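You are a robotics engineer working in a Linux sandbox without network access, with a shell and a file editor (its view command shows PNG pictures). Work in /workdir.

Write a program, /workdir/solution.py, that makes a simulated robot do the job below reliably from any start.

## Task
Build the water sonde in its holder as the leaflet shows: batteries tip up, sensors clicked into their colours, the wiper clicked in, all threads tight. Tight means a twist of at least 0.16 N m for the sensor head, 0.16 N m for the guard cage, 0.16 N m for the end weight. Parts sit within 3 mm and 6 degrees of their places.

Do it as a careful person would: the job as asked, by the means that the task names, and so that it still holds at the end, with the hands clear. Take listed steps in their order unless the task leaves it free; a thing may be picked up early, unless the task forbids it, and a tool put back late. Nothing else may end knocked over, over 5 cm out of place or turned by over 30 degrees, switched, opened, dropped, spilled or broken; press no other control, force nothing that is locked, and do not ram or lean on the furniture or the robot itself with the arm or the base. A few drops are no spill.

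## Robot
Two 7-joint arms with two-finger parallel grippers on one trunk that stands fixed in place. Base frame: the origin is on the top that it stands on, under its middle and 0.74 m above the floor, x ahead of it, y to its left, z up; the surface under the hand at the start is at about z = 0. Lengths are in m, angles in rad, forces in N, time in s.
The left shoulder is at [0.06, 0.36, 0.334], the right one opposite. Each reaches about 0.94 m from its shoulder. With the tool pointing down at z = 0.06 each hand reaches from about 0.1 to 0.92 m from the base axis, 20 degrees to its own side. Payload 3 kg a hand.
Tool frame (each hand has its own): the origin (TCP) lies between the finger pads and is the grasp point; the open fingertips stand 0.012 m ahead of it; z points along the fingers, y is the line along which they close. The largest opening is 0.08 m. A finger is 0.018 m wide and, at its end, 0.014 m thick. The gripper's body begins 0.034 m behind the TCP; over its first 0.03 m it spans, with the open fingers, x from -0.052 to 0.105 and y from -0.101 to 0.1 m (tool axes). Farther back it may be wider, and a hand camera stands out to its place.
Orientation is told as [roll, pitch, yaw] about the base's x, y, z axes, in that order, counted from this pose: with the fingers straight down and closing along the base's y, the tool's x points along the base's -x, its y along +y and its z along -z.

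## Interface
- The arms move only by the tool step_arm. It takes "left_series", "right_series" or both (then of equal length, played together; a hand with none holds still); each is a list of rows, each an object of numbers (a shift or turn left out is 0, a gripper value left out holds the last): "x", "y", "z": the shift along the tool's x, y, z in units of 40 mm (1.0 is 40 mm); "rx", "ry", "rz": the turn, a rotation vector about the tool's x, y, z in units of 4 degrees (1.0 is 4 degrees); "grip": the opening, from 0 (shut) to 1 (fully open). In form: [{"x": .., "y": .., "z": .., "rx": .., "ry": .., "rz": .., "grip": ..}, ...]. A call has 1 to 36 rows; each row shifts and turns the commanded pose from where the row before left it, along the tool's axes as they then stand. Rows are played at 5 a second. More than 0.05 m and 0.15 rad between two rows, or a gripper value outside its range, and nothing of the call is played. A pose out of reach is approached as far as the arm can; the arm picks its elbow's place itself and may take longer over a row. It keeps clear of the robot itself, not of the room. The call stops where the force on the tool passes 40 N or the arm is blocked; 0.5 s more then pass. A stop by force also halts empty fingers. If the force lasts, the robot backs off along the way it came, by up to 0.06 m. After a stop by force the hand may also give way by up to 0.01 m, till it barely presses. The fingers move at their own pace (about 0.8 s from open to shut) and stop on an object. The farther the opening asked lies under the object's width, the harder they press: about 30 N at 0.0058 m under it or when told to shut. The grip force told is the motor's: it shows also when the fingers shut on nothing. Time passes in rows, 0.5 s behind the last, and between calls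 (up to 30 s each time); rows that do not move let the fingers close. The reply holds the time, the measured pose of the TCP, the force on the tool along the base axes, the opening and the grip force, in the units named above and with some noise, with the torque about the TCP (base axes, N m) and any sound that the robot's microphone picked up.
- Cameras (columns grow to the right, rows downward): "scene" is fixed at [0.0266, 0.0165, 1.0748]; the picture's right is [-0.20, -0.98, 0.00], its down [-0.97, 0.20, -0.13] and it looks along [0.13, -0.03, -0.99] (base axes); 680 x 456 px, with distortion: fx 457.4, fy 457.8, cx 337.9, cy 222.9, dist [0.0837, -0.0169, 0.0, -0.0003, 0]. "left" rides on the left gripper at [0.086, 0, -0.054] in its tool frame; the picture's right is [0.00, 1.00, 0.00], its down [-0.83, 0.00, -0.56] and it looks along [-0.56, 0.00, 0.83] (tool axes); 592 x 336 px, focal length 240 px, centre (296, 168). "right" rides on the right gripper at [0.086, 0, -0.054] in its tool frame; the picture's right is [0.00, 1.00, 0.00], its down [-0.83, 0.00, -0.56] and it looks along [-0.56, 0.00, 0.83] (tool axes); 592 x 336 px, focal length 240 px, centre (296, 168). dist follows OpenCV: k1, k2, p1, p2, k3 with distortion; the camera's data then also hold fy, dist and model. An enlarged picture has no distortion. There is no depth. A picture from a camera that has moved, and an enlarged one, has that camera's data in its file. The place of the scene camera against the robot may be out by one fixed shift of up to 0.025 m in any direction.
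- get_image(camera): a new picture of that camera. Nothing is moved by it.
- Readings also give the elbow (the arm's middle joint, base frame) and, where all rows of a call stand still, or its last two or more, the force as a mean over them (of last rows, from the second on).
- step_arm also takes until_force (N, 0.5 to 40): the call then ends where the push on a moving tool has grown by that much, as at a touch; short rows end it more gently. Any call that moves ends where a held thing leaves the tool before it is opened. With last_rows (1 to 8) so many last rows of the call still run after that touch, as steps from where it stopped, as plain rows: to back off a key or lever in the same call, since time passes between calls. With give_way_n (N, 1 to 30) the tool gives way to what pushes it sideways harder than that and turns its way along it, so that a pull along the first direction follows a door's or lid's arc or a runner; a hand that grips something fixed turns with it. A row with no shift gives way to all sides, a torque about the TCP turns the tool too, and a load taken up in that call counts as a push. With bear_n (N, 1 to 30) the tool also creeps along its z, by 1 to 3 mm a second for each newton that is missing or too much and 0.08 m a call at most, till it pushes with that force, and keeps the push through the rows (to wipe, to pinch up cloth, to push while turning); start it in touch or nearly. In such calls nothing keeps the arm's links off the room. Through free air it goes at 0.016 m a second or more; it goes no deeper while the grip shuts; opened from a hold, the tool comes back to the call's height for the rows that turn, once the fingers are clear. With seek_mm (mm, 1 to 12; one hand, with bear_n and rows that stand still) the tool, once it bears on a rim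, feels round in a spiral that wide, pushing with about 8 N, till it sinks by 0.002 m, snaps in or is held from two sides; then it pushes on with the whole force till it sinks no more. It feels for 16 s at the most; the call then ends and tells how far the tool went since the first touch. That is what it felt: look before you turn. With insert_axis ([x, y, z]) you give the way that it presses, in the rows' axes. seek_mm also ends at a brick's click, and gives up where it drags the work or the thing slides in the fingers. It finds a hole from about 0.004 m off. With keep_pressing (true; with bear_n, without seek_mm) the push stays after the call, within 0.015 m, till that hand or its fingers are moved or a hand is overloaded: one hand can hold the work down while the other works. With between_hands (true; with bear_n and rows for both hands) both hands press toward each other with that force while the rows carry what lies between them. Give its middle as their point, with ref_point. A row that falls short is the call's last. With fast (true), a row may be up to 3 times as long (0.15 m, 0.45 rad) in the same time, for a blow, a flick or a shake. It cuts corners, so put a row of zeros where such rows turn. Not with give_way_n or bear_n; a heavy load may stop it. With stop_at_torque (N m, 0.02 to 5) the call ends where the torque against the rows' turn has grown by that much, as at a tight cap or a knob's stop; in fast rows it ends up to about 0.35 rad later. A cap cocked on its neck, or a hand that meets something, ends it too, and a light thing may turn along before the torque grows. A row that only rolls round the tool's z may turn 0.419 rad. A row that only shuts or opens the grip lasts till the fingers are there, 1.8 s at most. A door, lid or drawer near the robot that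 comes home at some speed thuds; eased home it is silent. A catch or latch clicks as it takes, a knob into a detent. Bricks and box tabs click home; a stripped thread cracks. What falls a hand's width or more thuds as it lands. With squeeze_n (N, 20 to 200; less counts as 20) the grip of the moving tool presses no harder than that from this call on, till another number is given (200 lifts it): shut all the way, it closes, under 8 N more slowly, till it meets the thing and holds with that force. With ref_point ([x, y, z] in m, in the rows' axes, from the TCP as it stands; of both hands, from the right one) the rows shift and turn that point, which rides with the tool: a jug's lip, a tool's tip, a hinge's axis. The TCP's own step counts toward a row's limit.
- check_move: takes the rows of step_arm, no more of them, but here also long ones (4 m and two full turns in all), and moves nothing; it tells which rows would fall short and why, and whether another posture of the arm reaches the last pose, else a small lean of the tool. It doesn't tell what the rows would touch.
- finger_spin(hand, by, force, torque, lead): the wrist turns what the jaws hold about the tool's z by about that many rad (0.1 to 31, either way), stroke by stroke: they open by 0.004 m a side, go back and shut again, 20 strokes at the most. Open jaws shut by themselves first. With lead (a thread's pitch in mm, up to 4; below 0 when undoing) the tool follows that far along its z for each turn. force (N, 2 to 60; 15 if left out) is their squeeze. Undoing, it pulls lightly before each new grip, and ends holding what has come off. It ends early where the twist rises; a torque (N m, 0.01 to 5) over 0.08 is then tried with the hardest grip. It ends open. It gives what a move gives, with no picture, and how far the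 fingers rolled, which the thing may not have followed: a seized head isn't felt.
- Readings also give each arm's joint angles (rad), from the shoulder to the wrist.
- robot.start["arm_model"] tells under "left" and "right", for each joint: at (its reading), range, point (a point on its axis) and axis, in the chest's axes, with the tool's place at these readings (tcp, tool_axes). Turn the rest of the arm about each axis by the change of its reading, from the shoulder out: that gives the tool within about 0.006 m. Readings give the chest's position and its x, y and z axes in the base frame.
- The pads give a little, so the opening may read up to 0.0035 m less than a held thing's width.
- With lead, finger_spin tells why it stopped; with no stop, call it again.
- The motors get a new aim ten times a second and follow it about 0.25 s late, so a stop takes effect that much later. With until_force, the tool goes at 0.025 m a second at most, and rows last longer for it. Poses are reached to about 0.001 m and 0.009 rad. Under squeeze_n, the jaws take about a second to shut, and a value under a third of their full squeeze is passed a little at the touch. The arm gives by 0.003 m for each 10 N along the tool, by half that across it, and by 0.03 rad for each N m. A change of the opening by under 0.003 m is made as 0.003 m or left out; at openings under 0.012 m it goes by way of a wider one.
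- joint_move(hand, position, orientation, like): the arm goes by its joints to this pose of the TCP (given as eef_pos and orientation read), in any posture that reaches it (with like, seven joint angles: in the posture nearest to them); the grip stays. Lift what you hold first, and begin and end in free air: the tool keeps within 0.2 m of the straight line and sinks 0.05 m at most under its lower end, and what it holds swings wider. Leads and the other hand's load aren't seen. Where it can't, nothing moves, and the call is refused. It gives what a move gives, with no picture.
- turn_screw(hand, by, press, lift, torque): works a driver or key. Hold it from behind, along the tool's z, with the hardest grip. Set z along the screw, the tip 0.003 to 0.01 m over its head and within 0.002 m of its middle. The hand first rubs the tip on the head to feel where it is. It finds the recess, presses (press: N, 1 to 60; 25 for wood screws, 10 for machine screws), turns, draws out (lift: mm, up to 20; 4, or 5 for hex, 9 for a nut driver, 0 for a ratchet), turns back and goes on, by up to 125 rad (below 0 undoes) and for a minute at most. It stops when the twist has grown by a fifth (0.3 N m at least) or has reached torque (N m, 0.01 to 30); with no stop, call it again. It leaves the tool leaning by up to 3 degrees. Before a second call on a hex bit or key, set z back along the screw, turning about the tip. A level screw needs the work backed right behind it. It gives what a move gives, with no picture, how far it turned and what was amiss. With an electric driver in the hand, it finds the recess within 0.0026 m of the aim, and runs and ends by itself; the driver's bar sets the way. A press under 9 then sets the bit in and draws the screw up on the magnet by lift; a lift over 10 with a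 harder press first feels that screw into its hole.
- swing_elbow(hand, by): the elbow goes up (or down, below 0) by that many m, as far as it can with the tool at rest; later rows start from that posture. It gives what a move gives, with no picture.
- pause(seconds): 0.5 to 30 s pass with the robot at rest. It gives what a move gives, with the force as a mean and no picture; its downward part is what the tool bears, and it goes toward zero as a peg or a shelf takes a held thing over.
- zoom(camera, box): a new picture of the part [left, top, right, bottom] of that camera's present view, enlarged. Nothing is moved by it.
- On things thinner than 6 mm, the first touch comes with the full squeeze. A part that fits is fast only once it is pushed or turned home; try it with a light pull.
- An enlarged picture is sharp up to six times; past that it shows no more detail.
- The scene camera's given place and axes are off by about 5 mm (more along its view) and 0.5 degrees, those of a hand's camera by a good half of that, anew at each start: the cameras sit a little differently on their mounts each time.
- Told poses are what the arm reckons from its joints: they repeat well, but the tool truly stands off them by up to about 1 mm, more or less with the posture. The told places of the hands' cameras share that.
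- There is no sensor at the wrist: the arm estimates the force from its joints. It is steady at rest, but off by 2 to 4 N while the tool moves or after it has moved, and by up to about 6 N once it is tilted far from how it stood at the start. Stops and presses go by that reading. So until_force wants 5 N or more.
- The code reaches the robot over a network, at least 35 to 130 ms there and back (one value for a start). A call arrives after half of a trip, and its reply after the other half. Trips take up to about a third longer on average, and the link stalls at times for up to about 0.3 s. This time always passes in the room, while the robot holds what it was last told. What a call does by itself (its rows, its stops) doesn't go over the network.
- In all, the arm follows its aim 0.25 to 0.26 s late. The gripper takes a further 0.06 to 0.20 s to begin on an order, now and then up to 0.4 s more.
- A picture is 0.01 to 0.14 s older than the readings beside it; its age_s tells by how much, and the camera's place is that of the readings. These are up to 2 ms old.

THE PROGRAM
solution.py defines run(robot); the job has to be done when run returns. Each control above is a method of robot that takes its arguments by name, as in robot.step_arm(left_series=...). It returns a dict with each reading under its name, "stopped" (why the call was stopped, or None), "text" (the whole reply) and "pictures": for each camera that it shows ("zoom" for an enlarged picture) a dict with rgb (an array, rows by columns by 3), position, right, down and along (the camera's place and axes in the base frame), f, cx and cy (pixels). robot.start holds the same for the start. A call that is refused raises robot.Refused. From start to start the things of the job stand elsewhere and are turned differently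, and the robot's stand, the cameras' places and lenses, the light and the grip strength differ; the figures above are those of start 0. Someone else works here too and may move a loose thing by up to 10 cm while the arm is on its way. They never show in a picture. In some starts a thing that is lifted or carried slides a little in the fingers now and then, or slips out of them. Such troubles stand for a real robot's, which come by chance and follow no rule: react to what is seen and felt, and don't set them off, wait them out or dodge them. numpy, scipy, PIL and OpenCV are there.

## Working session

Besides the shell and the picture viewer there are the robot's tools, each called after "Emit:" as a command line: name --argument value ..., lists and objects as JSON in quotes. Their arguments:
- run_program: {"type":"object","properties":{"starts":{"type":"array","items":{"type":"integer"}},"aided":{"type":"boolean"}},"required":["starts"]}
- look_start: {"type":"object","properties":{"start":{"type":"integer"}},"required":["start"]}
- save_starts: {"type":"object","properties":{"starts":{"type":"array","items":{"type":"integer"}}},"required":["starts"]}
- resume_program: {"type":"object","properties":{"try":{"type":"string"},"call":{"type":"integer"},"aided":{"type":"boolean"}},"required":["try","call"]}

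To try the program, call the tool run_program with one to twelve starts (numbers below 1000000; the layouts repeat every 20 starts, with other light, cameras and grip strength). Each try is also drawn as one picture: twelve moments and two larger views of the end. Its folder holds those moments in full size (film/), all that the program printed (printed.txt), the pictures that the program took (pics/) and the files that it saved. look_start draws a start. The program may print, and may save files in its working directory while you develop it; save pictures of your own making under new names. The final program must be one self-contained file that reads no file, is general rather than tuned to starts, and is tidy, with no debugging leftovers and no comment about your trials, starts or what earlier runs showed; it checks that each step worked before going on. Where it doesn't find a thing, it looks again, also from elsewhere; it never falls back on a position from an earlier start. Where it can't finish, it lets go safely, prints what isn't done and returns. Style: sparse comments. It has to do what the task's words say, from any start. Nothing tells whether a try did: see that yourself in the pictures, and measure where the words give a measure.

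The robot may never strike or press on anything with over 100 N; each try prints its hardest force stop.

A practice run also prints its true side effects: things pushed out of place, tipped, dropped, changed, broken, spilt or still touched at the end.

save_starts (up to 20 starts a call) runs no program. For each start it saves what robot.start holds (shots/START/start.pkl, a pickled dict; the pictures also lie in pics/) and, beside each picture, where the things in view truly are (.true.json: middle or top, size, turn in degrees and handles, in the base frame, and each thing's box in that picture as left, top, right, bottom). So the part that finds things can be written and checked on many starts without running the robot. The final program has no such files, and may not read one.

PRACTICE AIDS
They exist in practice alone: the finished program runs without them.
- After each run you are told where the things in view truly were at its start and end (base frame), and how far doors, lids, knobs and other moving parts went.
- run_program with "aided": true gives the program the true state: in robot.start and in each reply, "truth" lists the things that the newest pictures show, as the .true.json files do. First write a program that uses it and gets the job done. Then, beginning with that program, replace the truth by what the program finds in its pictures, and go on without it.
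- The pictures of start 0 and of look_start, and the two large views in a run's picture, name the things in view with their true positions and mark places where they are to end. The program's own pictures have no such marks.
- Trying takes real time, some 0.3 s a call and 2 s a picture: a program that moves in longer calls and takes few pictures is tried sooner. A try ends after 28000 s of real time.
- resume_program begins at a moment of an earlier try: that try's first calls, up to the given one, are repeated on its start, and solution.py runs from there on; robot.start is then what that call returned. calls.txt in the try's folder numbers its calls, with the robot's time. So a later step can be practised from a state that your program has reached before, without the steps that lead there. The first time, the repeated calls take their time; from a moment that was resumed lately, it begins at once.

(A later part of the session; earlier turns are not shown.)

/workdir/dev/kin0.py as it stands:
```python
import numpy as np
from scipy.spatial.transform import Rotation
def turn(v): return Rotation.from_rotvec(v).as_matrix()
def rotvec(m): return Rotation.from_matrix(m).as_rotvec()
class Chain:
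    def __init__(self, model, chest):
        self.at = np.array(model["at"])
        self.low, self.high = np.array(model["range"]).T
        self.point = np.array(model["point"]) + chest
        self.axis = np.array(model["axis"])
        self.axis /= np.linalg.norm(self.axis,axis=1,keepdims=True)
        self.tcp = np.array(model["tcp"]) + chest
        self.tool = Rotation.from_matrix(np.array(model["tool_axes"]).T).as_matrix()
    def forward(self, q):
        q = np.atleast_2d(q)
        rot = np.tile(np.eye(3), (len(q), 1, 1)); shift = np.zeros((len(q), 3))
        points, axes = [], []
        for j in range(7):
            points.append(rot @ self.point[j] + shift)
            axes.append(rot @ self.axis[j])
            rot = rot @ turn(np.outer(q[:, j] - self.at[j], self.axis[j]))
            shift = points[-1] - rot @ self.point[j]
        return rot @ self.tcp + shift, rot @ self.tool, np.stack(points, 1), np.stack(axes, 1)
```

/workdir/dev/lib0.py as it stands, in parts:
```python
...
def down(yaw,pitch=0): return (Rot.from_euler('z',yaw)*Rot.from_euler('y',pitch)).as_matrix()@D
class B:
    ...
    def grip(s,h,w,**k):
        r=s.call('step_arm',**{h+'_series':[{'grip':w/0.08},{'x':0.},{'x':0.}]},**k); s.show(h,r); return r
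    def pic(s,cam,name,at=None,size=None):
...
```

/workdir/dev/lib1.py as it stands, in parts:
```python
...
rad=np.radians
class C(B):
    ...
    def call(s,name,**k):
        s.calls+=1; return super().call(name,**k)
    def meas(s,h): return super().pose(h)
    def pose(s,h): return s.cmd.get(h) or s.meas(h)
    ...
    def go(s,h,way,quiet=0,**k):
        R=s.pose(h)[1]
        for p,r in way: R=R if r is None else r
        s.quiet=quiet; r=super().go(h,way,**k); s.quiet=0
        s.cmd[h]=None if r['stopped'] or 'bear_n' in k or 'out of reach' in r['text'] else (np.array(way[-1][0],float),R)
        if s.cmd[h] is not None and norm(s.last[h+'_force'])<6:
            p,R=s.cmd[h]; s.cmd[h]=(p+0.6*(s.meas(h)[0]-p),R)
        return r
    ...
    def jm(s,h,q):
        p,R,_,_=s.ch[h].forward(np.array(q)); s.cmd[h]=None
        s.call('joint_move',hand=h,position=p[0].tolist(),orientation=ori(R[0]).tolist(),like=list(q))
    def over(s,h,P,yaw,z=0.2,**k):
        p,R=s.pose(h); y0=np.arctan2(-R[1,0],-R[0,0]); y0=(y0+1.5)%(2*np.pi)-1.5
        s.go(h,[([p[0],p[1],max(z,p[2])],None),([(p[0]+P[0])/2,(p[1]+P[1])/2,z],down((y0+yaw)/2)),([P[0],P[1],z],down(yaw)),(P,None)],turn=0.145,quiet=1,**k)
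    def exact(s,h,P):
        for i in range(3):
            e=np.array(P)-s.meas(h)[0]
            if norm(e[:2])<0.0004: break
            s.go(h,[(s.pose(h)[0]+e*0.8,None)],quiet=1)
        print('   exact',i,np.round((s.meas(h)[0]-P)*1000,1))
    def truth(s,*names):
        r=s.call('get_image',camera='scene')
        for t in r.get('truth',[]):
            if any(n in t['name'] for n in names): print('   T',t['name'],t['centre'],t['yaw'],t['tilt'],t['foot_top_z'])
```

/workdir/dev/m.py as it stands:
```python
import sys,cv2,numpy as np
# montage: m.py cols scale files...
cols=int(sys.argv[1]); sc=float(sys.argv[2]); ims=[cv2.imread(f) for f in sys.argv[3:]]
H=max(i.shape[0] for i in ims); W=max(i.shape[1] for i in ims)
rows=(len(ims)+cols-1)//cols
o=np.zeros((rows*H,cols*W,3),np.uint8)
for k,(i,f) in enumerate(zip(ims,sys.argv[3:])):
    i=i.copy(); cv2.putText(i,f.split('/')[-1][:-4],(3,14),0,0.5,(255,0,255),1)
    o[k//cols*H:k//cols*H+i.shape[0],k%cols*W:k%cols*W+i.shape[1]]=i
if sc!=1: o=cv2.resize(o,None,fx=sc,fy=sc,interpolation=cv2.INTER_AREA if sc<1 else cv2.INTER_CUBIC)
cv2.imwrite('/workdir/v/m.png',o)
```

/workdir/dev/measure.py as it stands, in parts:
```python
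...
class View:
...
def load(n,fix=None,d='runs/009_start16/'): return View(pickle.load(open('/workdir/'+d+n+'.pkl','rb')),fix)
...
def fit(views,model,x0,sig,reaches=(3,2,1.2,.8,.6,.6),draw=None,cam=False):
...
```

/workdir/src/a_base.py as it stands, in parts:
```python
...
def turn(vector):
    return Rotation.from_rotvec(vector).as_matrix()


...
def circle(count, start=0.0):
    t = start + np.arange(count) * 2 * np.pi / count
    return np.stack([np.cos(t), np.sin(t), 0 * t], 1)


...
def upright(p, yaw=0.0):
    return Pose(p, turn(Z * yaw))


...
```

View /workdir/runs/014_start16/tight.png

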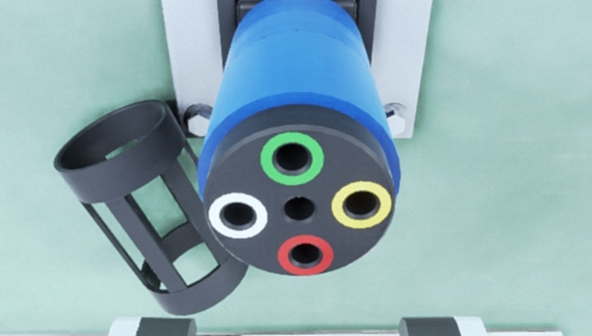

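```bash
cd /workdir && cat > solution.py <<'E'
exec(open('/workdir/dev/lib1.py').read())
def roll(b,h,a,n,**k):
    rows=[{'rz':float(np.degrees(a/n)/4)} for i in range(n)]
    return b.call('step_arm',**{h+'_series':rows},**k)
def run(robot):
    b=C(robot); h='right'
    H=np.array([.37944,.05007,0])
    b.over(h,H+Z*0.106,1.5,z=0.18,grip=0.072); b.exact(h,H+Z*0.106)
    roll(b,h,0.1,2); b.cmd[h]=None
    b.grip(h,0,squeeze_n=30)
    for i in range(36):
        r=roll(b,h,0.01 if i<12 else 0.02,1)
        print(i,r[h+'_orientation'][2],r[h+'_moment'][2],r[h+'_force'],r['stopped'],[ (k,v) for k,v in r.items() if 'sound' in k or 'hear' in k], end=' ')
        if i%3==0:
            t=[t for t in b.call('get_image',camera='right')['truth'] if 'head' in t['name'] or 'hous' in t['name']]
            print([x['yaw'] for x in t],end='')
        print()
        if 'crack' in r['text']: print(r['text'][-300:]); break
E
```

```text
(no output)
```

Emit:
resume_program --try "runs/014_start16" --call 113 --aided true

```text
start 16: the program ran to its end; ended at 231 s after 53 calls; force stops 0; side effects: sonde head is still touched; picture: runs/015_start16/film.png
truly, at the start (base frame, m): battery housing middle [0.455, 0.181, 0.037], turned 134.0 degrees; green battery middle [0.264, 0.23, 0.025], turned 24.0 degrees; green battery middle [0.277, 0.086, 0.025], turned 117.0 degrees; green battery middle [0.29, 0.309, 0.025], turned -74.0 degrees; green battery middle [0.383, 0.182, 0.025], turned 173.0 degrees; drying capsule middle [0.388, 0.28, 0.036], turned -90.0 degrees; sensor head middle [0.225, 0.011, 0.029], turned -64.0 degrees; acidity sensor middle [0.428, -0.22, 0.032], turned -95.0 degrees; conductivity sensor middle [0.48, -0.269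, 0.036], turned -95.0 degrees; oxygen sensor middle [0.424, -0.265, 0.04], turned -95.0 degrees; turbidity sensor middle [0.484, -0.224, 0.044], turned -95.0 degrees; wiper middle [0.304, -0.238, 0.006], turned 88.0 degrees; guard cage middle [0.46, -0.02, 0.029], turned -160.0 degrees; end weight middle [0.349, -0.14, 0.01], turned 64.0 degrees; leaflet middle [0.688, 0.026, 0.133], turned -89.0 degrees; cell block middle [0.388, 0.325, 0.012], turned -90.0 degrees
truly, at the end (base frame, m): battery housing middle [0.38, 0.05, 0.045], turned 89.0 degrees; green battery middle [0.264, 0.23, 0.025], turned 24.0 degrees; green battery middle [0.29, 0.309, 0.025], turned -74.0 degrees; drying capsule middle [0.388, 0.28, 0.036], turned -90.0 degrees; sensor head middle [0.38, 0.05, 0.099], turned 4.0 degrees; acidity sensor middle [0.428, -0.22, 0.032], turned -95.0 degrees; oxygen sensor middle [0.424, -0.265, 0.04], turned -95.0 degrees; wiper middle [0.304, -0.238, 0.006], turned 88.0 degrees; guard cage middle [0.46, -0.02, 0.029], turned -160.0 degrees; end weight middle [0.349, -0.14, 0.01], turned 64.0 degrees; cell block middle [0.388, 0.325, 0.012], turned -90.0 degrees; leaflet middle [0.688, 0.026, 0.133], turned -89.0 degrees; sensor block middle [0.452, -0.267, 0.015], turned -95.0 degrees
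   exact 2 [ 0.3  0.  -0.1]
#5 t=200 p=[379.3  50.4 105.6] o=[0.0, -0.005, 1.398] F=[-1.4, -1.2, 0.5] Mz=0.03 w=57.6 g=25 
0 1.391 0.06 [-1.6, -1.5, 0.5] None [] [90.0, 6.0]
1 1.381 0.02 [-1.2, -1.3, 0.5] None [] 
2 1.374 0.03 [-1.0, -1.0, 0.7] None [] 
3 1.361 0.1 [-1.5, -1.4, 0.7] None [] [89.0, 4.0]
4 1.359 0.27 [-1.1, -1.5, 0.6] None [] 
5 1.359 0.6 [-0.6, -1.4, 0.6] None [] 
6 1.358 0.88 [-0.4, -1.6, 0.6] None [] [89.0, 4.0]
7 1.347 1.02 [0.2, -1.2, 0.4] None [] 
8 1.34 0.96 [0.3, -0.7, 0.2] None [] 
9 1.32 0.84 [-0.8, -2.2, 1.4] None [] [89.0, 4.0]
10 1.318 0.9 [-0.3, -1.4, 1.0] None [] 
11 1.309 0.98 [-0.2, -1.1, 0.8] None [] 
12 1.279 0.93 [0.0, 0.8, 0.6] None [] [89.0, 4.0]
13 1.266 0.99 [-0.7, -1.4, 0.4] None [] 
14 1.245 0.88 [0.2, 0.6, -0.6] None [] 
15 1.225 0.8 [-0.1, -0.7, -0.3] None [] [89.0, 4.0]
16 1.202 0.78 [1.0, 0.1, -0.6] None [] 
17 1.174 0.57 [-0.6, -0.4, -0.9] None [] 
18 1.159 0.69 [-0.3, 0.3, -1.3] None [] [89.0, 4.0]
19 1.137 0.6 [-1.5, -2.4, -0.6] None [] 
20 1.11 0.27 [0.3, 1.1, -0.8] None [] 
21 1.091 0.44 [2.9, 2.4, -1.1] None [] [89.0, 4.0]
22 1.071 0.37 [1.2, 0.0, -0.5] None [] 
23 1.056 0.46 [0.7, 2.8, -0.2] None [] 
24 1.049 0.91 [0.9, 1.8, -0.3] None [] [89.0, 4.0]
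25 1.026 1.03 [2.0, -0.5, 0.0] None [] 
26 1.007 0.96 [0.9, -1.9, 0.1] None [] 
27 0.992 1.05 [1.7, -1.6, -0.4] None [] [89.0, 4.0]
28 0.969 1.04 [0.3, 0.6, -0.5] None [] 
29 0.948 1.05 [1.8, 0.3, -0.6] None [] 
30 0.929 0.94 [0.2, -2.1, 3.6] None [] [89.0, 4.0]
31 0.896 0.8 [2.1, -0.8, 2.7] None [] 
32 0.89 1.03 [0.4, -0.9, 2.6] None [] 
33 0.862 0.86 [-0.5, -2.0, 3.5] None [] [89.0, 4.0]
34 0.844 0.88 [-0.2, -2.5, 3.0] None [] 
35 0.827 0.9 [1.4, -1.1, 2.7] None []
```

```bash
cd /workdir && cat > solution.py <<'E'
exec(open('/workdir/dev/lib1.py').read())
def run(robot):
    b=C(robot); h='right'
    H=np.array([.37944,.05007,0])
    p=b.pic(h,'top',at=H+Z*0.12,size=0.08)
    def head(x):
        c=circle(4)*.0166
        return upright([x[0],x[1],x[3]],x[2]),[(0,.0466,.029),(.0466,.0575,.0258)],[],[(a,b,.058,.0077) for a,b,_ in c]+[(a,b,.058,.005) for a,b,_ in c]
    x=fit([View(p,b.fix)],head,[H[0],H[1],rad(6),.0705],[2e-3,2e-3,.05,1e-3]); print(x*1000)
    top=x[3]+.058
    for k,(c,L,off) in enumerate((([.4275,-.2195],.053,0),([.4795,-.2685],.061,0.0012),([.4235,-.2645],.069,0))):
        g=0.005+L-0.004
        b.over(h,[*c,.12],rad(-5),z=0.22,grip=0.03); b.go(h,[([*c,g],None)],step=.02,quiet=1); b.grip(h,0,squeeze_n=30 if k<2 else 200)
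        P=np.array([x[0],x[1],top+g-.005+.004])+turn(Z*(x[2]+k*np.pi/2))@[.0166,0,0]+off*X
        b.over(h,P,x[2]+(0,np.pi/2,0)[k],z=0.25); b.exact(h,P); b.pic(h,f's_in{k}',at=P-Z*0.04,size=0.09)
        if k<2:
            for i in range(20):
                r=b.go(h,[(b.pose(h)[0]-Z*(0.0015),None)])
                if 'click' in r['text']: print(r['text'][-200:])
                if r[h+'_force'][2]>25: break
        else:
            r=b.go(h,[(b.pose(h)[0]-Z*0.03,None)],step=0.002,until_force=30); print(r['text'][-300:])
        b.truth('sensor')
        b.grip(h,0.02); b.over(h,H+Z*0.23,0,z=0.23,still=2); b.pic(h,f's_done{k}',at=H+Z*0.14,size=0.11)
E
```

```text
(no output)
```

Emit:
resume_program --try "runs/014_start16" --call 113 --aided true

```text
start 16: the program ran to its end; ended at 281 s after 81 calls; force stops 0; side effects: none; picture: runs/016_start16/film.png
truly, at the start (base frame, m): battery housing middle [0.455, 0.181, 0.037], turned 134.0 degrees; green battery middle [0.264, 0.23, 0.025], turned 24.0 degrees; green battery middle [0.277, 0.086, 0.025], turned 117.0 degrees; green battery middle [0.29, 0.309, 0.025], turned -74.0 degrees; green battery middle [0.383, 0.182, 0.025], turned 173.0 degrees; drying capsule middle [0.388, 0.28, 0.036], turned -90.0 degrees; sensor head middle [0.225, 0.011, 0.029], turned -64.0 degrees; acidity sensor middle [0.428, -0.22, 0.032], turned -95.0 degrees; conductivity sensor middle [0.48, -0.269, 0.036], turned -95.0 degrees; oxygen sensor middle [0.424, -0.265, 0.04], turned -95.0 degrees; turbidity sensor middle [0.484, -0.224, 0.044], turned -95.0 degrees; wiper middle [0.304, -0.238, 0.006], turned 88.0 degrees; guard cage middle [0.46, -0.02, 0.029], turned -160.0 degrees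; end weight middle [0.349, -0.14, 0.01], turned 64.0 degrees; leaflet middle [0.688, 0.026, 0.133], turned -89.0 degrees; cell block middle [0.388, 0.325, 0.012], turned -90.0 degrees
truly, at the end (base frame, m): battery housing middle [0.38, 0.05, 0.045], turned 90.0 degrees; green battery middle [0.264, 0.23, 0.025], turned 24.0 degrees; green battery middle [0.29, 0.309, 0.025], turned -74.0 degrees; drying capsule middle [0.388, 0.28, 0.036], turned -90.0 degrees; sensor head middle [0.38, 0.05, 0.099], turned 6.0 degrees; acidity sensor middle [0.397, 0.052, 0.144], turned -83.0 degrees; conductivity sensor middle [0.379, 0.067, 0.148], turned 21.0 degrees; oxygen sensor middle [0.364, 0.049, 0.152], turned -83.0 degrees; turbidity sensor middle [0.484, -0.224, 0.044], turned -95.0 degrees; wiper middle [0.304, -0.238, 0.006], turned 88.0 degrees; guard cage middle [0.46, -0.02, 0.029], turned -160.0 degrees; end weight middle [0.349, -0.14, 0.01], turned 64.0 degrees; leaflet middle [0.688, 0.026, 0.133], turned -89.0 degrees; cell block middle [0.388, 0.325, 0.012], turned -90.0 degrees; sensor block middle [0.452, -0.267, 0.015], turned -95.0 degrees
2 t=246 p=[378.4  67.1 177.4] o=[0.002, -0.005, 1.688] F=[-0.8, 0.4, -0.3] Mz=0.0 w=11.2 g=26 
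#53 t=247 p=[378.2  67.  175.8] o=[0.002, -0.005, 1.688] F=[-0.9, -0.3, -0.1] Mz=0.02 w=11.2 g=26 
#54 t=248 p=[378.3  66.9 174.4] o=[0.002, -0.005, 1.688] F=[-0.5, -0.2, -0.2] Mz=0.04 w=11.2 g=27 
#55 t=249 p=[378.3  67.  174.3] o=[0.002, -0.005, 1.688] F=[-1.3, -1.1, 2.5] Mz=0.04 w=11.2 g=27 
#56 t=250 p=[378.6  67.7 174.7] o=[0.002, -0.005, 1.688] F=[-2.1, -1.7, 6.6] Mz=0.03 w=11.2 g=27 
#57 t=250 p=[378.5  68.4 174.4] o=[0.002, -0.005, 1.688] F=[-2.3, -2.1, 8.7] Mz=0.03 w=11.2 g=26 
#58 t=251 p=[378.8  68.6 174.3] o=[0.002, -0.007, 1.688] F=[-3.1, -2.1, 12.6] Mz=0.03 w=11.2 g=27 
#59 t=252 p=[378.7  68.6 174.3] o=[0.0, -0.008, 1.688] F=[-2.3, -2.2, 14.5] Mz=0.03 w=11.2 g=27 
#60 t=253 p=[378.9  69.3 174. ] o=[-0.002, -0.01, 1.688] F=[-2.1, -2.1, 18.4] Mz=0.05 w=11.2 g=26 
#61 t=254 p=[378.4  69.  173. ] o=[-0.002, -0.01, 1.688] F=[-3.6, -1.8, 18.9] Mz=0.05 w=11.2 g=26  heard: snap
#62 t=254 p=[378.4  69.4 172.6] o=[-0.002, -0.012, 1.688] F=[-3.6, -1.9, 21.7] Mz=0.06 w=11.2 g=27 
#63 t=255 p=[378.6  69.9 171.9] o=[-0.002, -0.014, 1.688] F=[-3.7, -1.7, 23.2] Mz=0.06 w=11.2 g=27 
   T sensor head [0.38, 0.052, 0.1] 6.0 1 [0.07, 0.129]
   T acidity sensor [0.397, 0.054, 0.144] -83.0 1 [0.117, 0.171]
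   T conductivity sensor [0.379, 0.069, 0.148] 21.0 1 [0.117, 0.178]
   T sensor block [0.452, -0.267, 0.015] -95.0 0 [0.0, 0.029]
#65 t=258 p=[378.5  69.7 172. ] o=[-0.002, -0.012, 1.688] F=[0.4, -0.6, 0.8] Mz=0.08 w=20.2 g=0 
#71 t=268 p=[ 422.7 -264.    69.4] o=[0.007, 0.0, -0.087] F=[-1.2, -2.4, 1.2] Mz=0.05 w=11.0 g=41 
   exact 1 [-0.1 -0.2  0.2]
#76 t=276 p=[363.   50.1 180.7] o=[0.009, -0.005, 0.115] F=[-5.0, -7.0, 28.2] Mz=0.23 w=11.0 g=41  heard: snap
t_joint angles: [1.206, 0.12, -0.271, 2.361, 0.056, 0.654, 0.778]
right_elbow: [0.1221, -0.259, 0.6382]
right joints allow a turn about the tool's z of: [1.396, -4.363]
chest position: [-0.0002, 0.0001, 0.3339]
chest axes: [[1.0, 0.0, 0.0004], [0.0, 1.0, 0.0001], [-0.0004, -0.0001, 1.0]]
heard: snap
   T sensor head [0.381, 0.051, 0.099] 5.0 0 [0.07, 0.128]
   T conductivity sensor [0.379, 0.068, 0.148] 21.0 0 [0.117, 0.178]
   T oxygen sensor [0.364, 0.05, 0.152] -83.0 1 [0.117, 0.186]
   T turbidity sensor [0.484, -0.224, 0.044] -95.0 0 [0.005, 0.082]
   T sensor block [0.452, -0.267, 0.015] -95.0 0 [0.0, 0.029]
#78 t=278 p=[362.8  49.3 180.6] o=[0.007, -0.005, 0.115] F=[-0.1, -1.5, -0.4] Mz=0.17 w=19.8 g=0
```

```bash
cd /workdir && head -46 runs/016_start16/printed.txt | cut -c1-130; python3 dev/m.py 3 0.9 runs/016_start16/s_in{0,1,2}.png runs/016_start16/s_done{0,1,2}.png
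```

```text
  inl 0.7972446 rms 0.1139709167805768
[378.82  50.63 115.46  71.6 ]
#5 t=199 p=[ 427.4 -219.3   53.7] o=[0.006, -0.002, -0.091] F=[-0.3, -0.2, 0.1] Mz=0.08 w=11.0 g=27 
   exact 2 [ 0.4 -0.  -0.5]
#12 t=206 p=[395.7  52.7 180.7] o=[0.002, -0.003, 0.112] F=[-0.5, -0.4, 0.4] Mz=0.1 w=11.0 g=22 
#13 t=207 p=[395.8  52.9 179.8] o=[0.002, -0.003, 0.112] F=[-0.9, -0.5, 0.6] Mz=0.13 w=11.0 g=23 
#14 t=208 p=[395.6  52.8 177.5] o=[0.002, -0.003, 0.112] F=[-0.9, -1.0, 0.3] Mz=0.14 w=11.0 g=23 
#15 t=208 p=[395.7  52.5 176.1] o=[0.002, -0.003, 0.112] F=[-0.7, -1.0, 0.7] Mz=0.14 w=11.0 g=23 
#16 t=209 p=[395.6  52.4 174.7] o=[0.002, -0.003, 0.112] F=[-0.1, -0.9, 0.9] Mz=0.13 w=11.0 g=23 
#17 t=210 p=[395.4  52.5 173.4] o=[0.002, -0.003, 0.112] F=[-0.2, -0.9, 1.2] Mz=0.14 w=11.0 g=22 
#18 t=211 p=[395.5  52.4 171.8] o=[0.002, -0.003, 0.112] F=[-0.1, -1.0, 0.8] Mz=0.11 w=11.0 g=22 
#19 t=212 p=[395.6  52.6 170.4] o=[0.002, -0.003, 0.112] F=[-0.2, -0.9, 0.9] Mz=0.11 w=11.0 g=23 
#20 t=213 p=[395.5  52.9 168.7] o=[0.002, -0.003, 0.112] F=[-0.5, -0.3, 1.0] Mz=0.11 w=11.0 g=23 
#21 t=213 p=[395.6  52.7 167.4] o=[0.002, -0.003, 0.112] F=[-1.0, -0.1, 0.6] Mz=0.12 w=11.0 g=24 
#22 t=214 p=[395.5  52.6 166.9] o=[0.002, -0.003, 0.112] F=[-1.2, -0.7, 2.5] Mz=0.14 w=11.0 g=23 
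#23 t=215 p=[395.6  52.7 166.8] o=[0.002, -0.003, 0.112] F=[-1.5, -1.1, 5.0] Mz=0.13 w=11.0 g=23 
#24 t=216 p=[395.9  52.8 166.7] o=[0.0, -0.003, 0.112] F=[-2.0, -2.4, 9.4] Mz=0.14 w=11.0 g=23 
#25 t=217 p=[396.4  53.2 166.6] o=[0.002, -0.003, 0.112] F=[-2.1, -3.2, 11.6] Mz=0.13 w=11.0 g=23 
#26 t=217 p=[396.4  53.1 166.4] o=[0.003, -0.005, 0.112] F=[-2.3, -2.4, 15.1] Mz=0.13 w=11.0 g=23 
#27 t=218 p=[396.7  53.6 166.1] o=[0.003, -0.007, 0.11] F=[-1.7, -3.5, 16.6] Mz=0.13 w=11.2 g=24 
#28 t=219 p=[397.2  52.9 165. ] o=[0.003, -0.009, 0.11] F=[-1.6, -3.1, 17.2] Mz=0.15 w=11.2 g=24  heard: snap
#29 t=220 p=[396.8  53.2 164.5] o=[0.003, -0.009, 0.11] F=[-1.8, -4.1, 20.0] Mz=0.13 w=11.2 g=23 
#30 t=221 p=[397.2  53.2 164. ] o=[0.003, -0.009, 0.11] F=[-1.7, -4.5, 21.4] Mz=0.1 w=11.2 g=24 
#31 t=222 p=[397.1  53.  164. ] o=[0.005, -0.01, 0.11] F=[-1.7, -4.9, 23.3] Mz=0.11 w=11.2 g=24 
   T sensor head [0.381, 0.051, 0.099] 6.0 1 [0.07, 0.129]
   T acidity sensor [0.398, 0.053, 0.144] -82.0 1 [0.117, 0.17]
   T oxygen sensor [0.424, -0.265, 0.04] -95.0 0 [0.005, 0.074]
   T turbidity sensor [0.484, -0.224, 0.044] -95.0 0 [0.005, 0.082]
   T sensor block [0.452, -0.267, 0.015] -95.0 0 [0.0, 0.029]
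#33 t=224 p=[396.5  52.7 164. ] o=[0.004, -0.008, 0.108] F=[-0.5, -0.4, -0.8] Mz=0.1 w=20.2 g=0 
#39 t=233 p=[ 479.8 -267.9   60.9] o=[0.002, 0.0, -0.087] F=[-0.4, -1.4, 1.6] Mz=-0.02 w=11.0 g=26 
   exact 1 [ 0.4 -0.   0.9]
#44 t=240 p=[379.   67.1 189.8] o=[0.002, -0.005, 1.688] F=[-0.2, 0.4, 1.1] Mz=-0.03 w=11.2 g=27 
#45 t=241 p=[379.   67.2 187.5] o=[0.002, -0.005, 1.688] F=[-0.8, 0.0, 0.5] Mz=-0.04 w=11.2 g=27 
#46 t=241 p=[378.7  67.1 186.4] o=[0.002, -0.005, 1.688] F=[-0.6, 0.3, 0.3] Mz=-0.01 w=11.2 g=26 
#47 t=242 p=[378.8  67.1 185. ] o=[0.002, -0.005, 1.688] F=[-0.5, 0.0, 0.2] Mz=-0.03 w=11.2 g=27 
#48 t=243 p=[377.9  67.4 183.5] o=[0.002, -0.005, 1.688] F=[-0.5, 0.1, 0.5] Mz=-0.06 w=11.2 g=27 
#49 t=244 p=[378.7  67.2 182.6] o=[0.002, -0.005, 1.688] F=[-0.9, -0.3, 1.3] Mz=-0.03 w=11.2 g=26 
#50 t=245 p=[378.4  67.1 180.3] o=[0.002, -0.003, 1.688] F=[-1.1, 0.5, -0.2] Mz=0.0 w=11.2 g=26 
#51 t=245 p=[378.6  67.  179.1] o=[0.002, -0.005, 1.688] F=[-1.1, 0.3, 0.0] Mz=0.0 w=11.2 g=27 
#52 t=246 p=[378.4  67.1 177.4] o=[0.002, -0.005, 1.688] F=[-0.8, 0.4, -0.3] Mz=0.0 w=11.2 g=26 
#53 t=247 p=[378.2  67.  175.8] o=[0.002, -0.005, 1.688] F=[-0.9, -0.3, -0.1] Mz=0.02 w=11.2 g=26 
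#54 t=248 p=[378.3  66.9 174.4] o=[0.002, -0.005, 1.688] F=[-0.5, -0.2, -0.2] Mz=0.04 w=11.2 g=27 
#55 t=249 p=[378.3  67.  174.3] o=[0.002, -0.005, 1.688] F=[-1.3, -1.1, 2.5] Mz=0.04 w=11.2 g=27 
#56 t=250 p=[378.6  67.7 174.7] o=[0.002, -0.005, 1.688] F=[-2.1, -1.7, 6.6] Mz=0.03 w=11.2 g=27 
#57 t=250 p=[378.5  68.4 174.4] o=[0.002, -0.005, 1.688] F=[-2.3, -2.1, 8.7] Mz=0.03 w=11.2 g=26 
```

View /workdir/v/m.png

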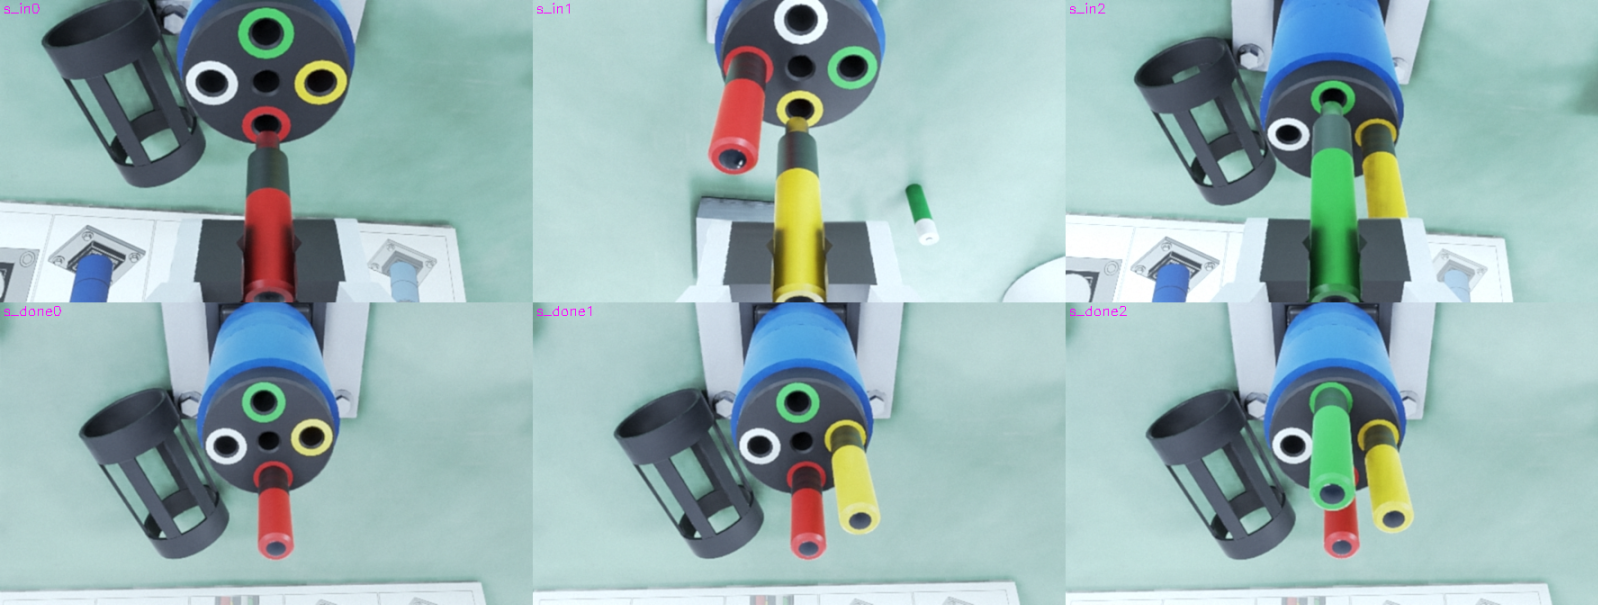

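```bash
cd /workdir && python3 - <<'E'
import pickle,numpy as np,json,glob
np.set_printoptions(precision=3,suppress=True,linewidth=150)
m=pickle.load(open('shots/16/start.pkl','rb'))
for h in ('left','right'):
    for k,v in m['arm_model'][h].items(): print(h,k,np.array(v).tolist())
print([k for k in m])
import sys; sys.path.insert(0,'dev')
from kin0 import Chain
ch=Chain(m['arm_model']['left'],np.array(m['chest position']))
for q in ([0,0,0,0,0,0,0],[0,0,0,1.57,0,1.57,0],[-1.75,-0.1,0,2.2,0,1.0,0]):
    p,R,P,A=ch.forward(np.array(q,float)); print(q,p,R[0].T.round(2).tolist()); print(np.c_[P[0],A[0]])
for s in range(20):
    m=pickle.load(open(f'shots/{s}/start.pkl','rb')); p=m['pictures']['scene']
    print(s,np.round(p['position'],2),np.round(p['along'],2),round(p['f']),np.round(m['chest position'],3),np.round(m['left_eef_pos'],2),np.round(m['right_eef_pos'],2))
E
ls runs/008_start10 runs/005_start3 runs/006_start7
```

```text
left at [0.02164, -0.05568, -0.00855, 2.16752, -0.0014, 1.03044, 0.01292]
left range [[-2.86234, 2.86234], [-1.72788, 1.72788], [-2.86234, 2.86234], [0.10472, 3.03687], [-2.86234, 2.86234], [-0.57596, 3.12414], [-3.64774, 2.07694]]
left point [[0.06, 0.36, 0.0], [0.06, 0.36, 0.0], [0.0424, 0.3604, 0.3155], [0.1248, 0.3593, 0.3201], [0.4964, 0.3544, 0.1931], [0.4964, 0.3544, 0.1931], [0.5843, 0.3532, 0.0861]]
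left axis [[0.0, 0.0, -1.0], [0.0216, 0.9998, 0.0], [0.0557, -0.0012, -0.9984], [0.0131, 0.9999, -0.0005], [-0.8572, 0.0115, 0.5149], [0.0138, 0.9999, 0.0007], [0.0006, -0.0007, 1.0]]
left slides [False, False, False, False, False, False, False]
left tcp [0.5843, 0.3533, -0.0139]
left tool_axes [[-1.0, 0.0008, 0.0006], [0.0008, 1.0, 0.0007], [-0.0006, 0.0007, -1.0]]
right at [0.32411, 0.23527, 0.07295, 1.75022, -0.0185, 1.1568, 0.40073]
right range [[-2.86234, 2.86234], [-1.72788, 1.72788], [-2.86234, 2.86234], [0.10472, 3.03687], [-2.86234, 2.86234], [-0.57596, 3.12414], [-3.64774, 2.07694]]
right point [[0.06, -0.36, 0.0], [0.06, -0.36, 0.0], [0.1298, -0.3365, 0.3073], [0.2038, -0.3053, 0.2881], [0.5583, -0.156, 0.2092], [0.5583, -0.156, 0.2092], [0.6393, -0.1215, 0.1021]]
right axis [[0.0, 0.0, 1.0], [-0.3185, 0.9479, 0.0], [0.221, 0.0743, 0.9724], [-0.3849, 0.9228, 0.017], [0.8423, 0.3587, -0.4024], [-0.3918, 0.9201, 0.0001], [-0.0001, 0.0001, -1.0]]
right slides [False, False, False, False, False, False, False]
right tcp [0.6393, -0.1215, 0.0021]
right tool_axes [[-1.0, -0.0018, 0.0001], [-0.0018, 1.0, 0.0001], [-0.0001, 0.0001, -1.0]]
['stopped', 'text', 'clock', 'left_eef_pos', 'left_orientation', 'left_force', 'left_moment', 'left_width', 'left_grip_force', 'left_joint angles', 'left_elbow', 'right_eef_pos', 'right_orientation', 'right_force', 'right_moment', 'right_width', 'right_grip_force', 'right_joint angles', 'right_elbow', 'chest position', 'chest axes', 'pictures', 'arm_model']
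[0, 0, 0, 0, 0, 0, 0] [[-0.028  0.36   1.241]] [[1.0, -0.0, 0.0], [0.0, 1.0, -0.0], [-0.0, 0.0, 1.0]]
[[ 0.06   0.36   0.334  0.     0.    -1.   ]
 [ 0.06   0.36   0.334 -0.     1.     0.   ]
 [ 0.06   0.36   0.65   0.     0.    -1.   ]
 [ 0.142  0.36   0.65  -0.     1.    -0.   ]
 [ 0.06   0.36   1.034  0.    -0.    -1.   ]
 [ 0.06   0.36   1.034  0.     1.    -0.   ]
 [-0.028  0.36   1.141  0.    -0.    -1.   ]]
[0, 0, 0, 1.57, 0, 1.57, 0] [[0.615 0.36  0.526]] [[-1.0, -0.0, -0.0], [-0.0, 1.0, -0.0], [0.0, -0.0, -1.0]]
[[ 0.06   0.36   0.334  0.     0.    -1.   ]
 [ 0.06   0.36   0.334 -0.     1.     0.   ]
 [ 0.06   0.36   0.65   0.     0.    -1.   ]
 [ 0.142  0.36   0.65  -0.     1.    -0.   ]
 [ 0.526  0.36   0.733 -1.     0.    -0.001]
 [ 0.526  0.36   0.733 -0.     1.    -0.   ]
 [ 0.614  0.36   0.626 -0.002  0.     1.   ]]
[-1.75, -0.1, 0, 2.2, 0, 1.0, 0] [[-0.033  0.872  0.331]] [[0.18, -0.98, -0.04], [-0.98, -0.18, -0.0], [-0.01, 0.04, -1.0]]
[[ 0.06   0.36   0.334  0.     0.    -1.   ]
 [ 0.06   0.36   0.334 -0.984 -0.178  0.   ]
 [ 0.066  0.329  0.648 -0.018  0.098 -0.995]
 [ 0.051  0.41   0.657 -0.984 -0.178 -0.   ]
 [-0.016  0.777  0.534  0.154 -0.849  0.505]
 [-0.016  0.777  0.534 -0.984 -0.178 -0.   ]
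 [-0.032  0.868  0.431  0.007 -0.041  0.999]]
0 [0.03 0.02 1.07] [ 0.13 -0.03 -0.99] 457 [-0.    -0.     0.334] [0.47 0.38 0.3 ] [ 0.56 -0.06  0.33]
1 [-0.06 -0.02  1.05] [ 0.38 -0.03 -0.93] 579 [-0.     0.     0.334] [0.61 0.06 0.33] [ 0.53 -0.44  0.27]
2 [0.08 0.16 1.01] [ 0.09 -0.14 -0.99] 466 [0.    0.    0.334] [0.48 0.29 0.3 ] [ 0.61 -0.19  0.27]
3 [ 0.11 -0.18  1.05] [ 0.08  0.19 -0.98] 576 [-0.    -0.     0.334] [0.68 0.17 0.26] [ 0.57 -0.35  0.34]
4 [ 0.   -0.09  1.08] [ 0.35  0.04 -0.94] 615 [ 0.    -0.     0.334] [0.59 0.02 0.24] [ 0.42 -0.4   0.35]
5 [ 0.11 -0.12  1.02] [ 0.18  0.22 -0.96] 502 [-0.    -0.     0.334] [0.62 0.31 0.25] [ 0.57 -0.19  0.29]
6 [0.05 0.04 1.02] [ 0.21 -0.05 -0.98] 498 [-0.     0.     0.334] [0.63 0.23 0.25] [ 0.59 -0.26  0.3 ]
7 [0.07 0.06 0.99] [ 0.26 -0.06 -0.96] 526 [-0.    -0.     0.334] [0.55 0.25 0.25] [ 0.55 -0.19  0.33]
8 [-0.13 -0.07  1.35] [ 0.31  0.06 -0.95] 615 [ 0.    -0.     0.334] [0.57 0.16 0.32] [ 0.44 -0.27  0.32]
9 [0.   0.07 1.03] [ 0.31 -0.03 -0.95] 520 [ 0.    -0.     0.334] [0.57 0.3  0.34] [ 0.59 -0.15  0.29]
10 [-0.09 -0.2   1.4 ] [ 0.32  0.05 -0.95] 615 [-0.    -0.     0.334] [0.6  0.04 0.31] [ 0.41 -0.45  0.35]
11 [-0.01 -0.02  0.98] [ 0.29 -0.1  -0.95] 420 [0.    0.    0.334] [0.55 0.09 0.25] [ 0.55 -0.37  0.24]
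12 [0.06 0.13 0.99] [ 0.2  -0.08 -0.98] 417 [-0.     0.     0.334] [0.54 0.22 0.31] [ 0.55 -0.15  0.33]
13 [ 0.06 -0.23  0.98] [ 0.18  0.17 -0.97] 403 [-0.     0.     0.334] [0.56 0.08 0.27] [ 0.47 -0.36  0.34]
14 [0.04 0.12 1.07] [ 0.21 -0.1  -0.97] 435 [-0.     0.     0.334] [0.49 0.25 0.31] [ 0.59 -0.26  0.25]
15 [0.07 0.1  0.97] [ 0.21 -0.35 -0.91] 492 [-0.    -0.     0.334] [0.56 0.06 0.27] [ 0.46 -0.39  0.35]
16 [-0.02 -0.04  0.98] [ 0.39  0.07 -0.92] 440 [-0.     0.     0.334] [0.58 0.35 0.32] [ 0.64 -0.12  0.34]
17 [-0.03  0.    1.07] [ 0.33  0.01 -0.95] 570 [0.    0.    0.334] [0.5  0.3  0.27] [ 0.62 -0.16  0.28]
18 [ 0.03 -0.14  1.  ] [ 0.27  0.13 -0.95] 570 [-0.     0.     0.334] [0.48 0.19 0.33] [ 0.65 -0.27  0.34]
19 [ 0.02 -0.1   1.01] [ 0.38  0.15 -0.91] 451 [-0.     0.     0.334] [0.62 0.31 0.33] [ 0.63 -0.18  0.33]
runs/005_start3:
acidity_held.pkl
acidity_held.png
acidity_pre.pkl
acidity_pre.png
acidity_side.pkl
acidity_side.png
acidity_top.pkl
acidity_top.png
acidity_under.pkl
acidity_under.png
battery_held.pkl
battery_held.png
battery_pre.pkl
battery_pre.png
battery_side.pkl
battery_side.png
battery_top.pkl
battery_top.png
battery_under.pkl
battery_under.png
calls.txt
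end_held.pkl
end_held.png
end_pre.pkl
end_pre.png
end_side.pkl
end_side.png
end_top.pkl
end_top.png
end_under.pkl
end_under.png
film
film.png
guard_held.pkl
guard_held.png
guard_pre.pkl
guard_pre.png
guard_side.pkl
guard_side.png
guard_top.pkl
guard_top.png
guard_under.pkl
guard_under.png
pics
printed.txt
sensor_held.pkl
sensor_held.png
sensor_pre.pkl
sensor_pre.png
sensor_side.pkl
sensor_side.png
sensor_top.pkl
sensor_top.png
sensor_under.pkl
sensor_under.png
solution.py
turbidity_held.pkl
turbidity_held.png
turbidity_pre.pkl
turbidity_pre.png
turbidity_side.pkl
turbidity_side.png
turbidity_top.pkl
turbidity_top.png
turbidity_under.pkl
turbidity_under.png
wiper_held.pkl
wiper_held.png
wiper_pre.pkl
wiper_pre.png
wiper_side.pkl
wiper_side.png
wiper_top.pkl
wiper_top.png
wiper_under.pkl
wiper_under.png

runs/006_start7:
acidity_held.pkl
acidity_held.png
acidity_pre.pkl
acidity_pre.png
acidity_side.pkl
acidity_side.png
acidity_side2.pkl
acidity_side2.png
acidity_top.pkl
acidity_top.png
acidity_under.pkl
acidity_under.png
calls.txt
drying_held.pkl
drying_held.png
drying_pre.pkl
drying_pre.png
drying_side.pkl
drying_side.png
drying_side2.pkl
drying_side2.png
drying_top.pkl
drying_top.png
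drying_under.pkl
drying_under.png
film
film.png
pics
printed.txt
solution.py
wiper_held.pkl
wiper_held.png
wiper_pre.pkl
wiper_pre.png
wiper_side.pkl
wiper_side.png
wiper_side2.pkl
wiper_side2.png
wiper_top.pkl
wiper_top.png
wiper_under.pkl
wiper_under.png

runs/008_start10:
calls.txt
film
film.png
l0.pkl
l0.png
l1.pkl
l1.png
pics
printed.txt
r0.pkl
r0.png
r1.pkl
r1.png
r2.pkl
r2.png
r3.pkl
r3.png
r4.pkl
r4.png
r5.pkl
r5.png
r6.pkl
r6.png
s0.pkl
s0.png
solution.py
```

```bash
cd /workdir && cat > solution.py <<'E'
exec(open('/workdir/dev/lib1.py').read())
def run(robot):
    b=C(robot); t0=time.time()
    out={'start':{k:v for k,v in robot.start.items() if k!='pictures'},'tiles':[],'hand':[]}
    def keep(r,key):
        p=r['pictures'][key]; d={k:p[k] for k in p}; d['truth']=r.get('truth'); return d
    rows={}
    for k in HANDS:
        rows[k+'_series']=[{'z':-(0.4-b.meas(k)[0][2])/4/0.04}]*4
    b.call('step_arm',**rows)
    PARK=[-1.7,-0.05,0,2.0,0,1.15,-0.5]
    for k in HANDS: b.jm(k,PARK)
    out['full']=keep(b.call('get_image',camera='scene'),'scene'); out['last']={k:v for k,v in b.last.items() if k!='pictures'}
    t1=time.time()
    for i in range(3):
        for j in range(3):
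            box=[max(0,i*227-6),max(0,j*152-4),min(680,i*227+233),min(456,j*152+156)]
            out['tiles'].append(keep(b.call('zoom',camera='scene',box=box),'zoom'))
    t2=time.time()
    for k,sg in (('left',1),('right',-1)):
        b.jm(k,[0,-0.2,0,2.1,0,1.25,0])
        for P in ([.45,sg*.33,.33],[.42,sg*.05,.33]):
            b.go(k,[(P,down(0))],quiet=1,still=1)
            out['hand'].append(keep(b.call('zoom',camera=k,box=[148,84,444,252]),'zoom'))
            out['hand'].append(keep(b.call('get_image',camera=k),k))
        if k=='left': b.jm(k,PARK)
    pickle.dump(out,open('data.pkl','wb'))
    print(round(t1-t0),round(t2-t1),round(time.time()-t2),time.strftime('%H:%M:%S'))
E
```

```text
(no output)
```

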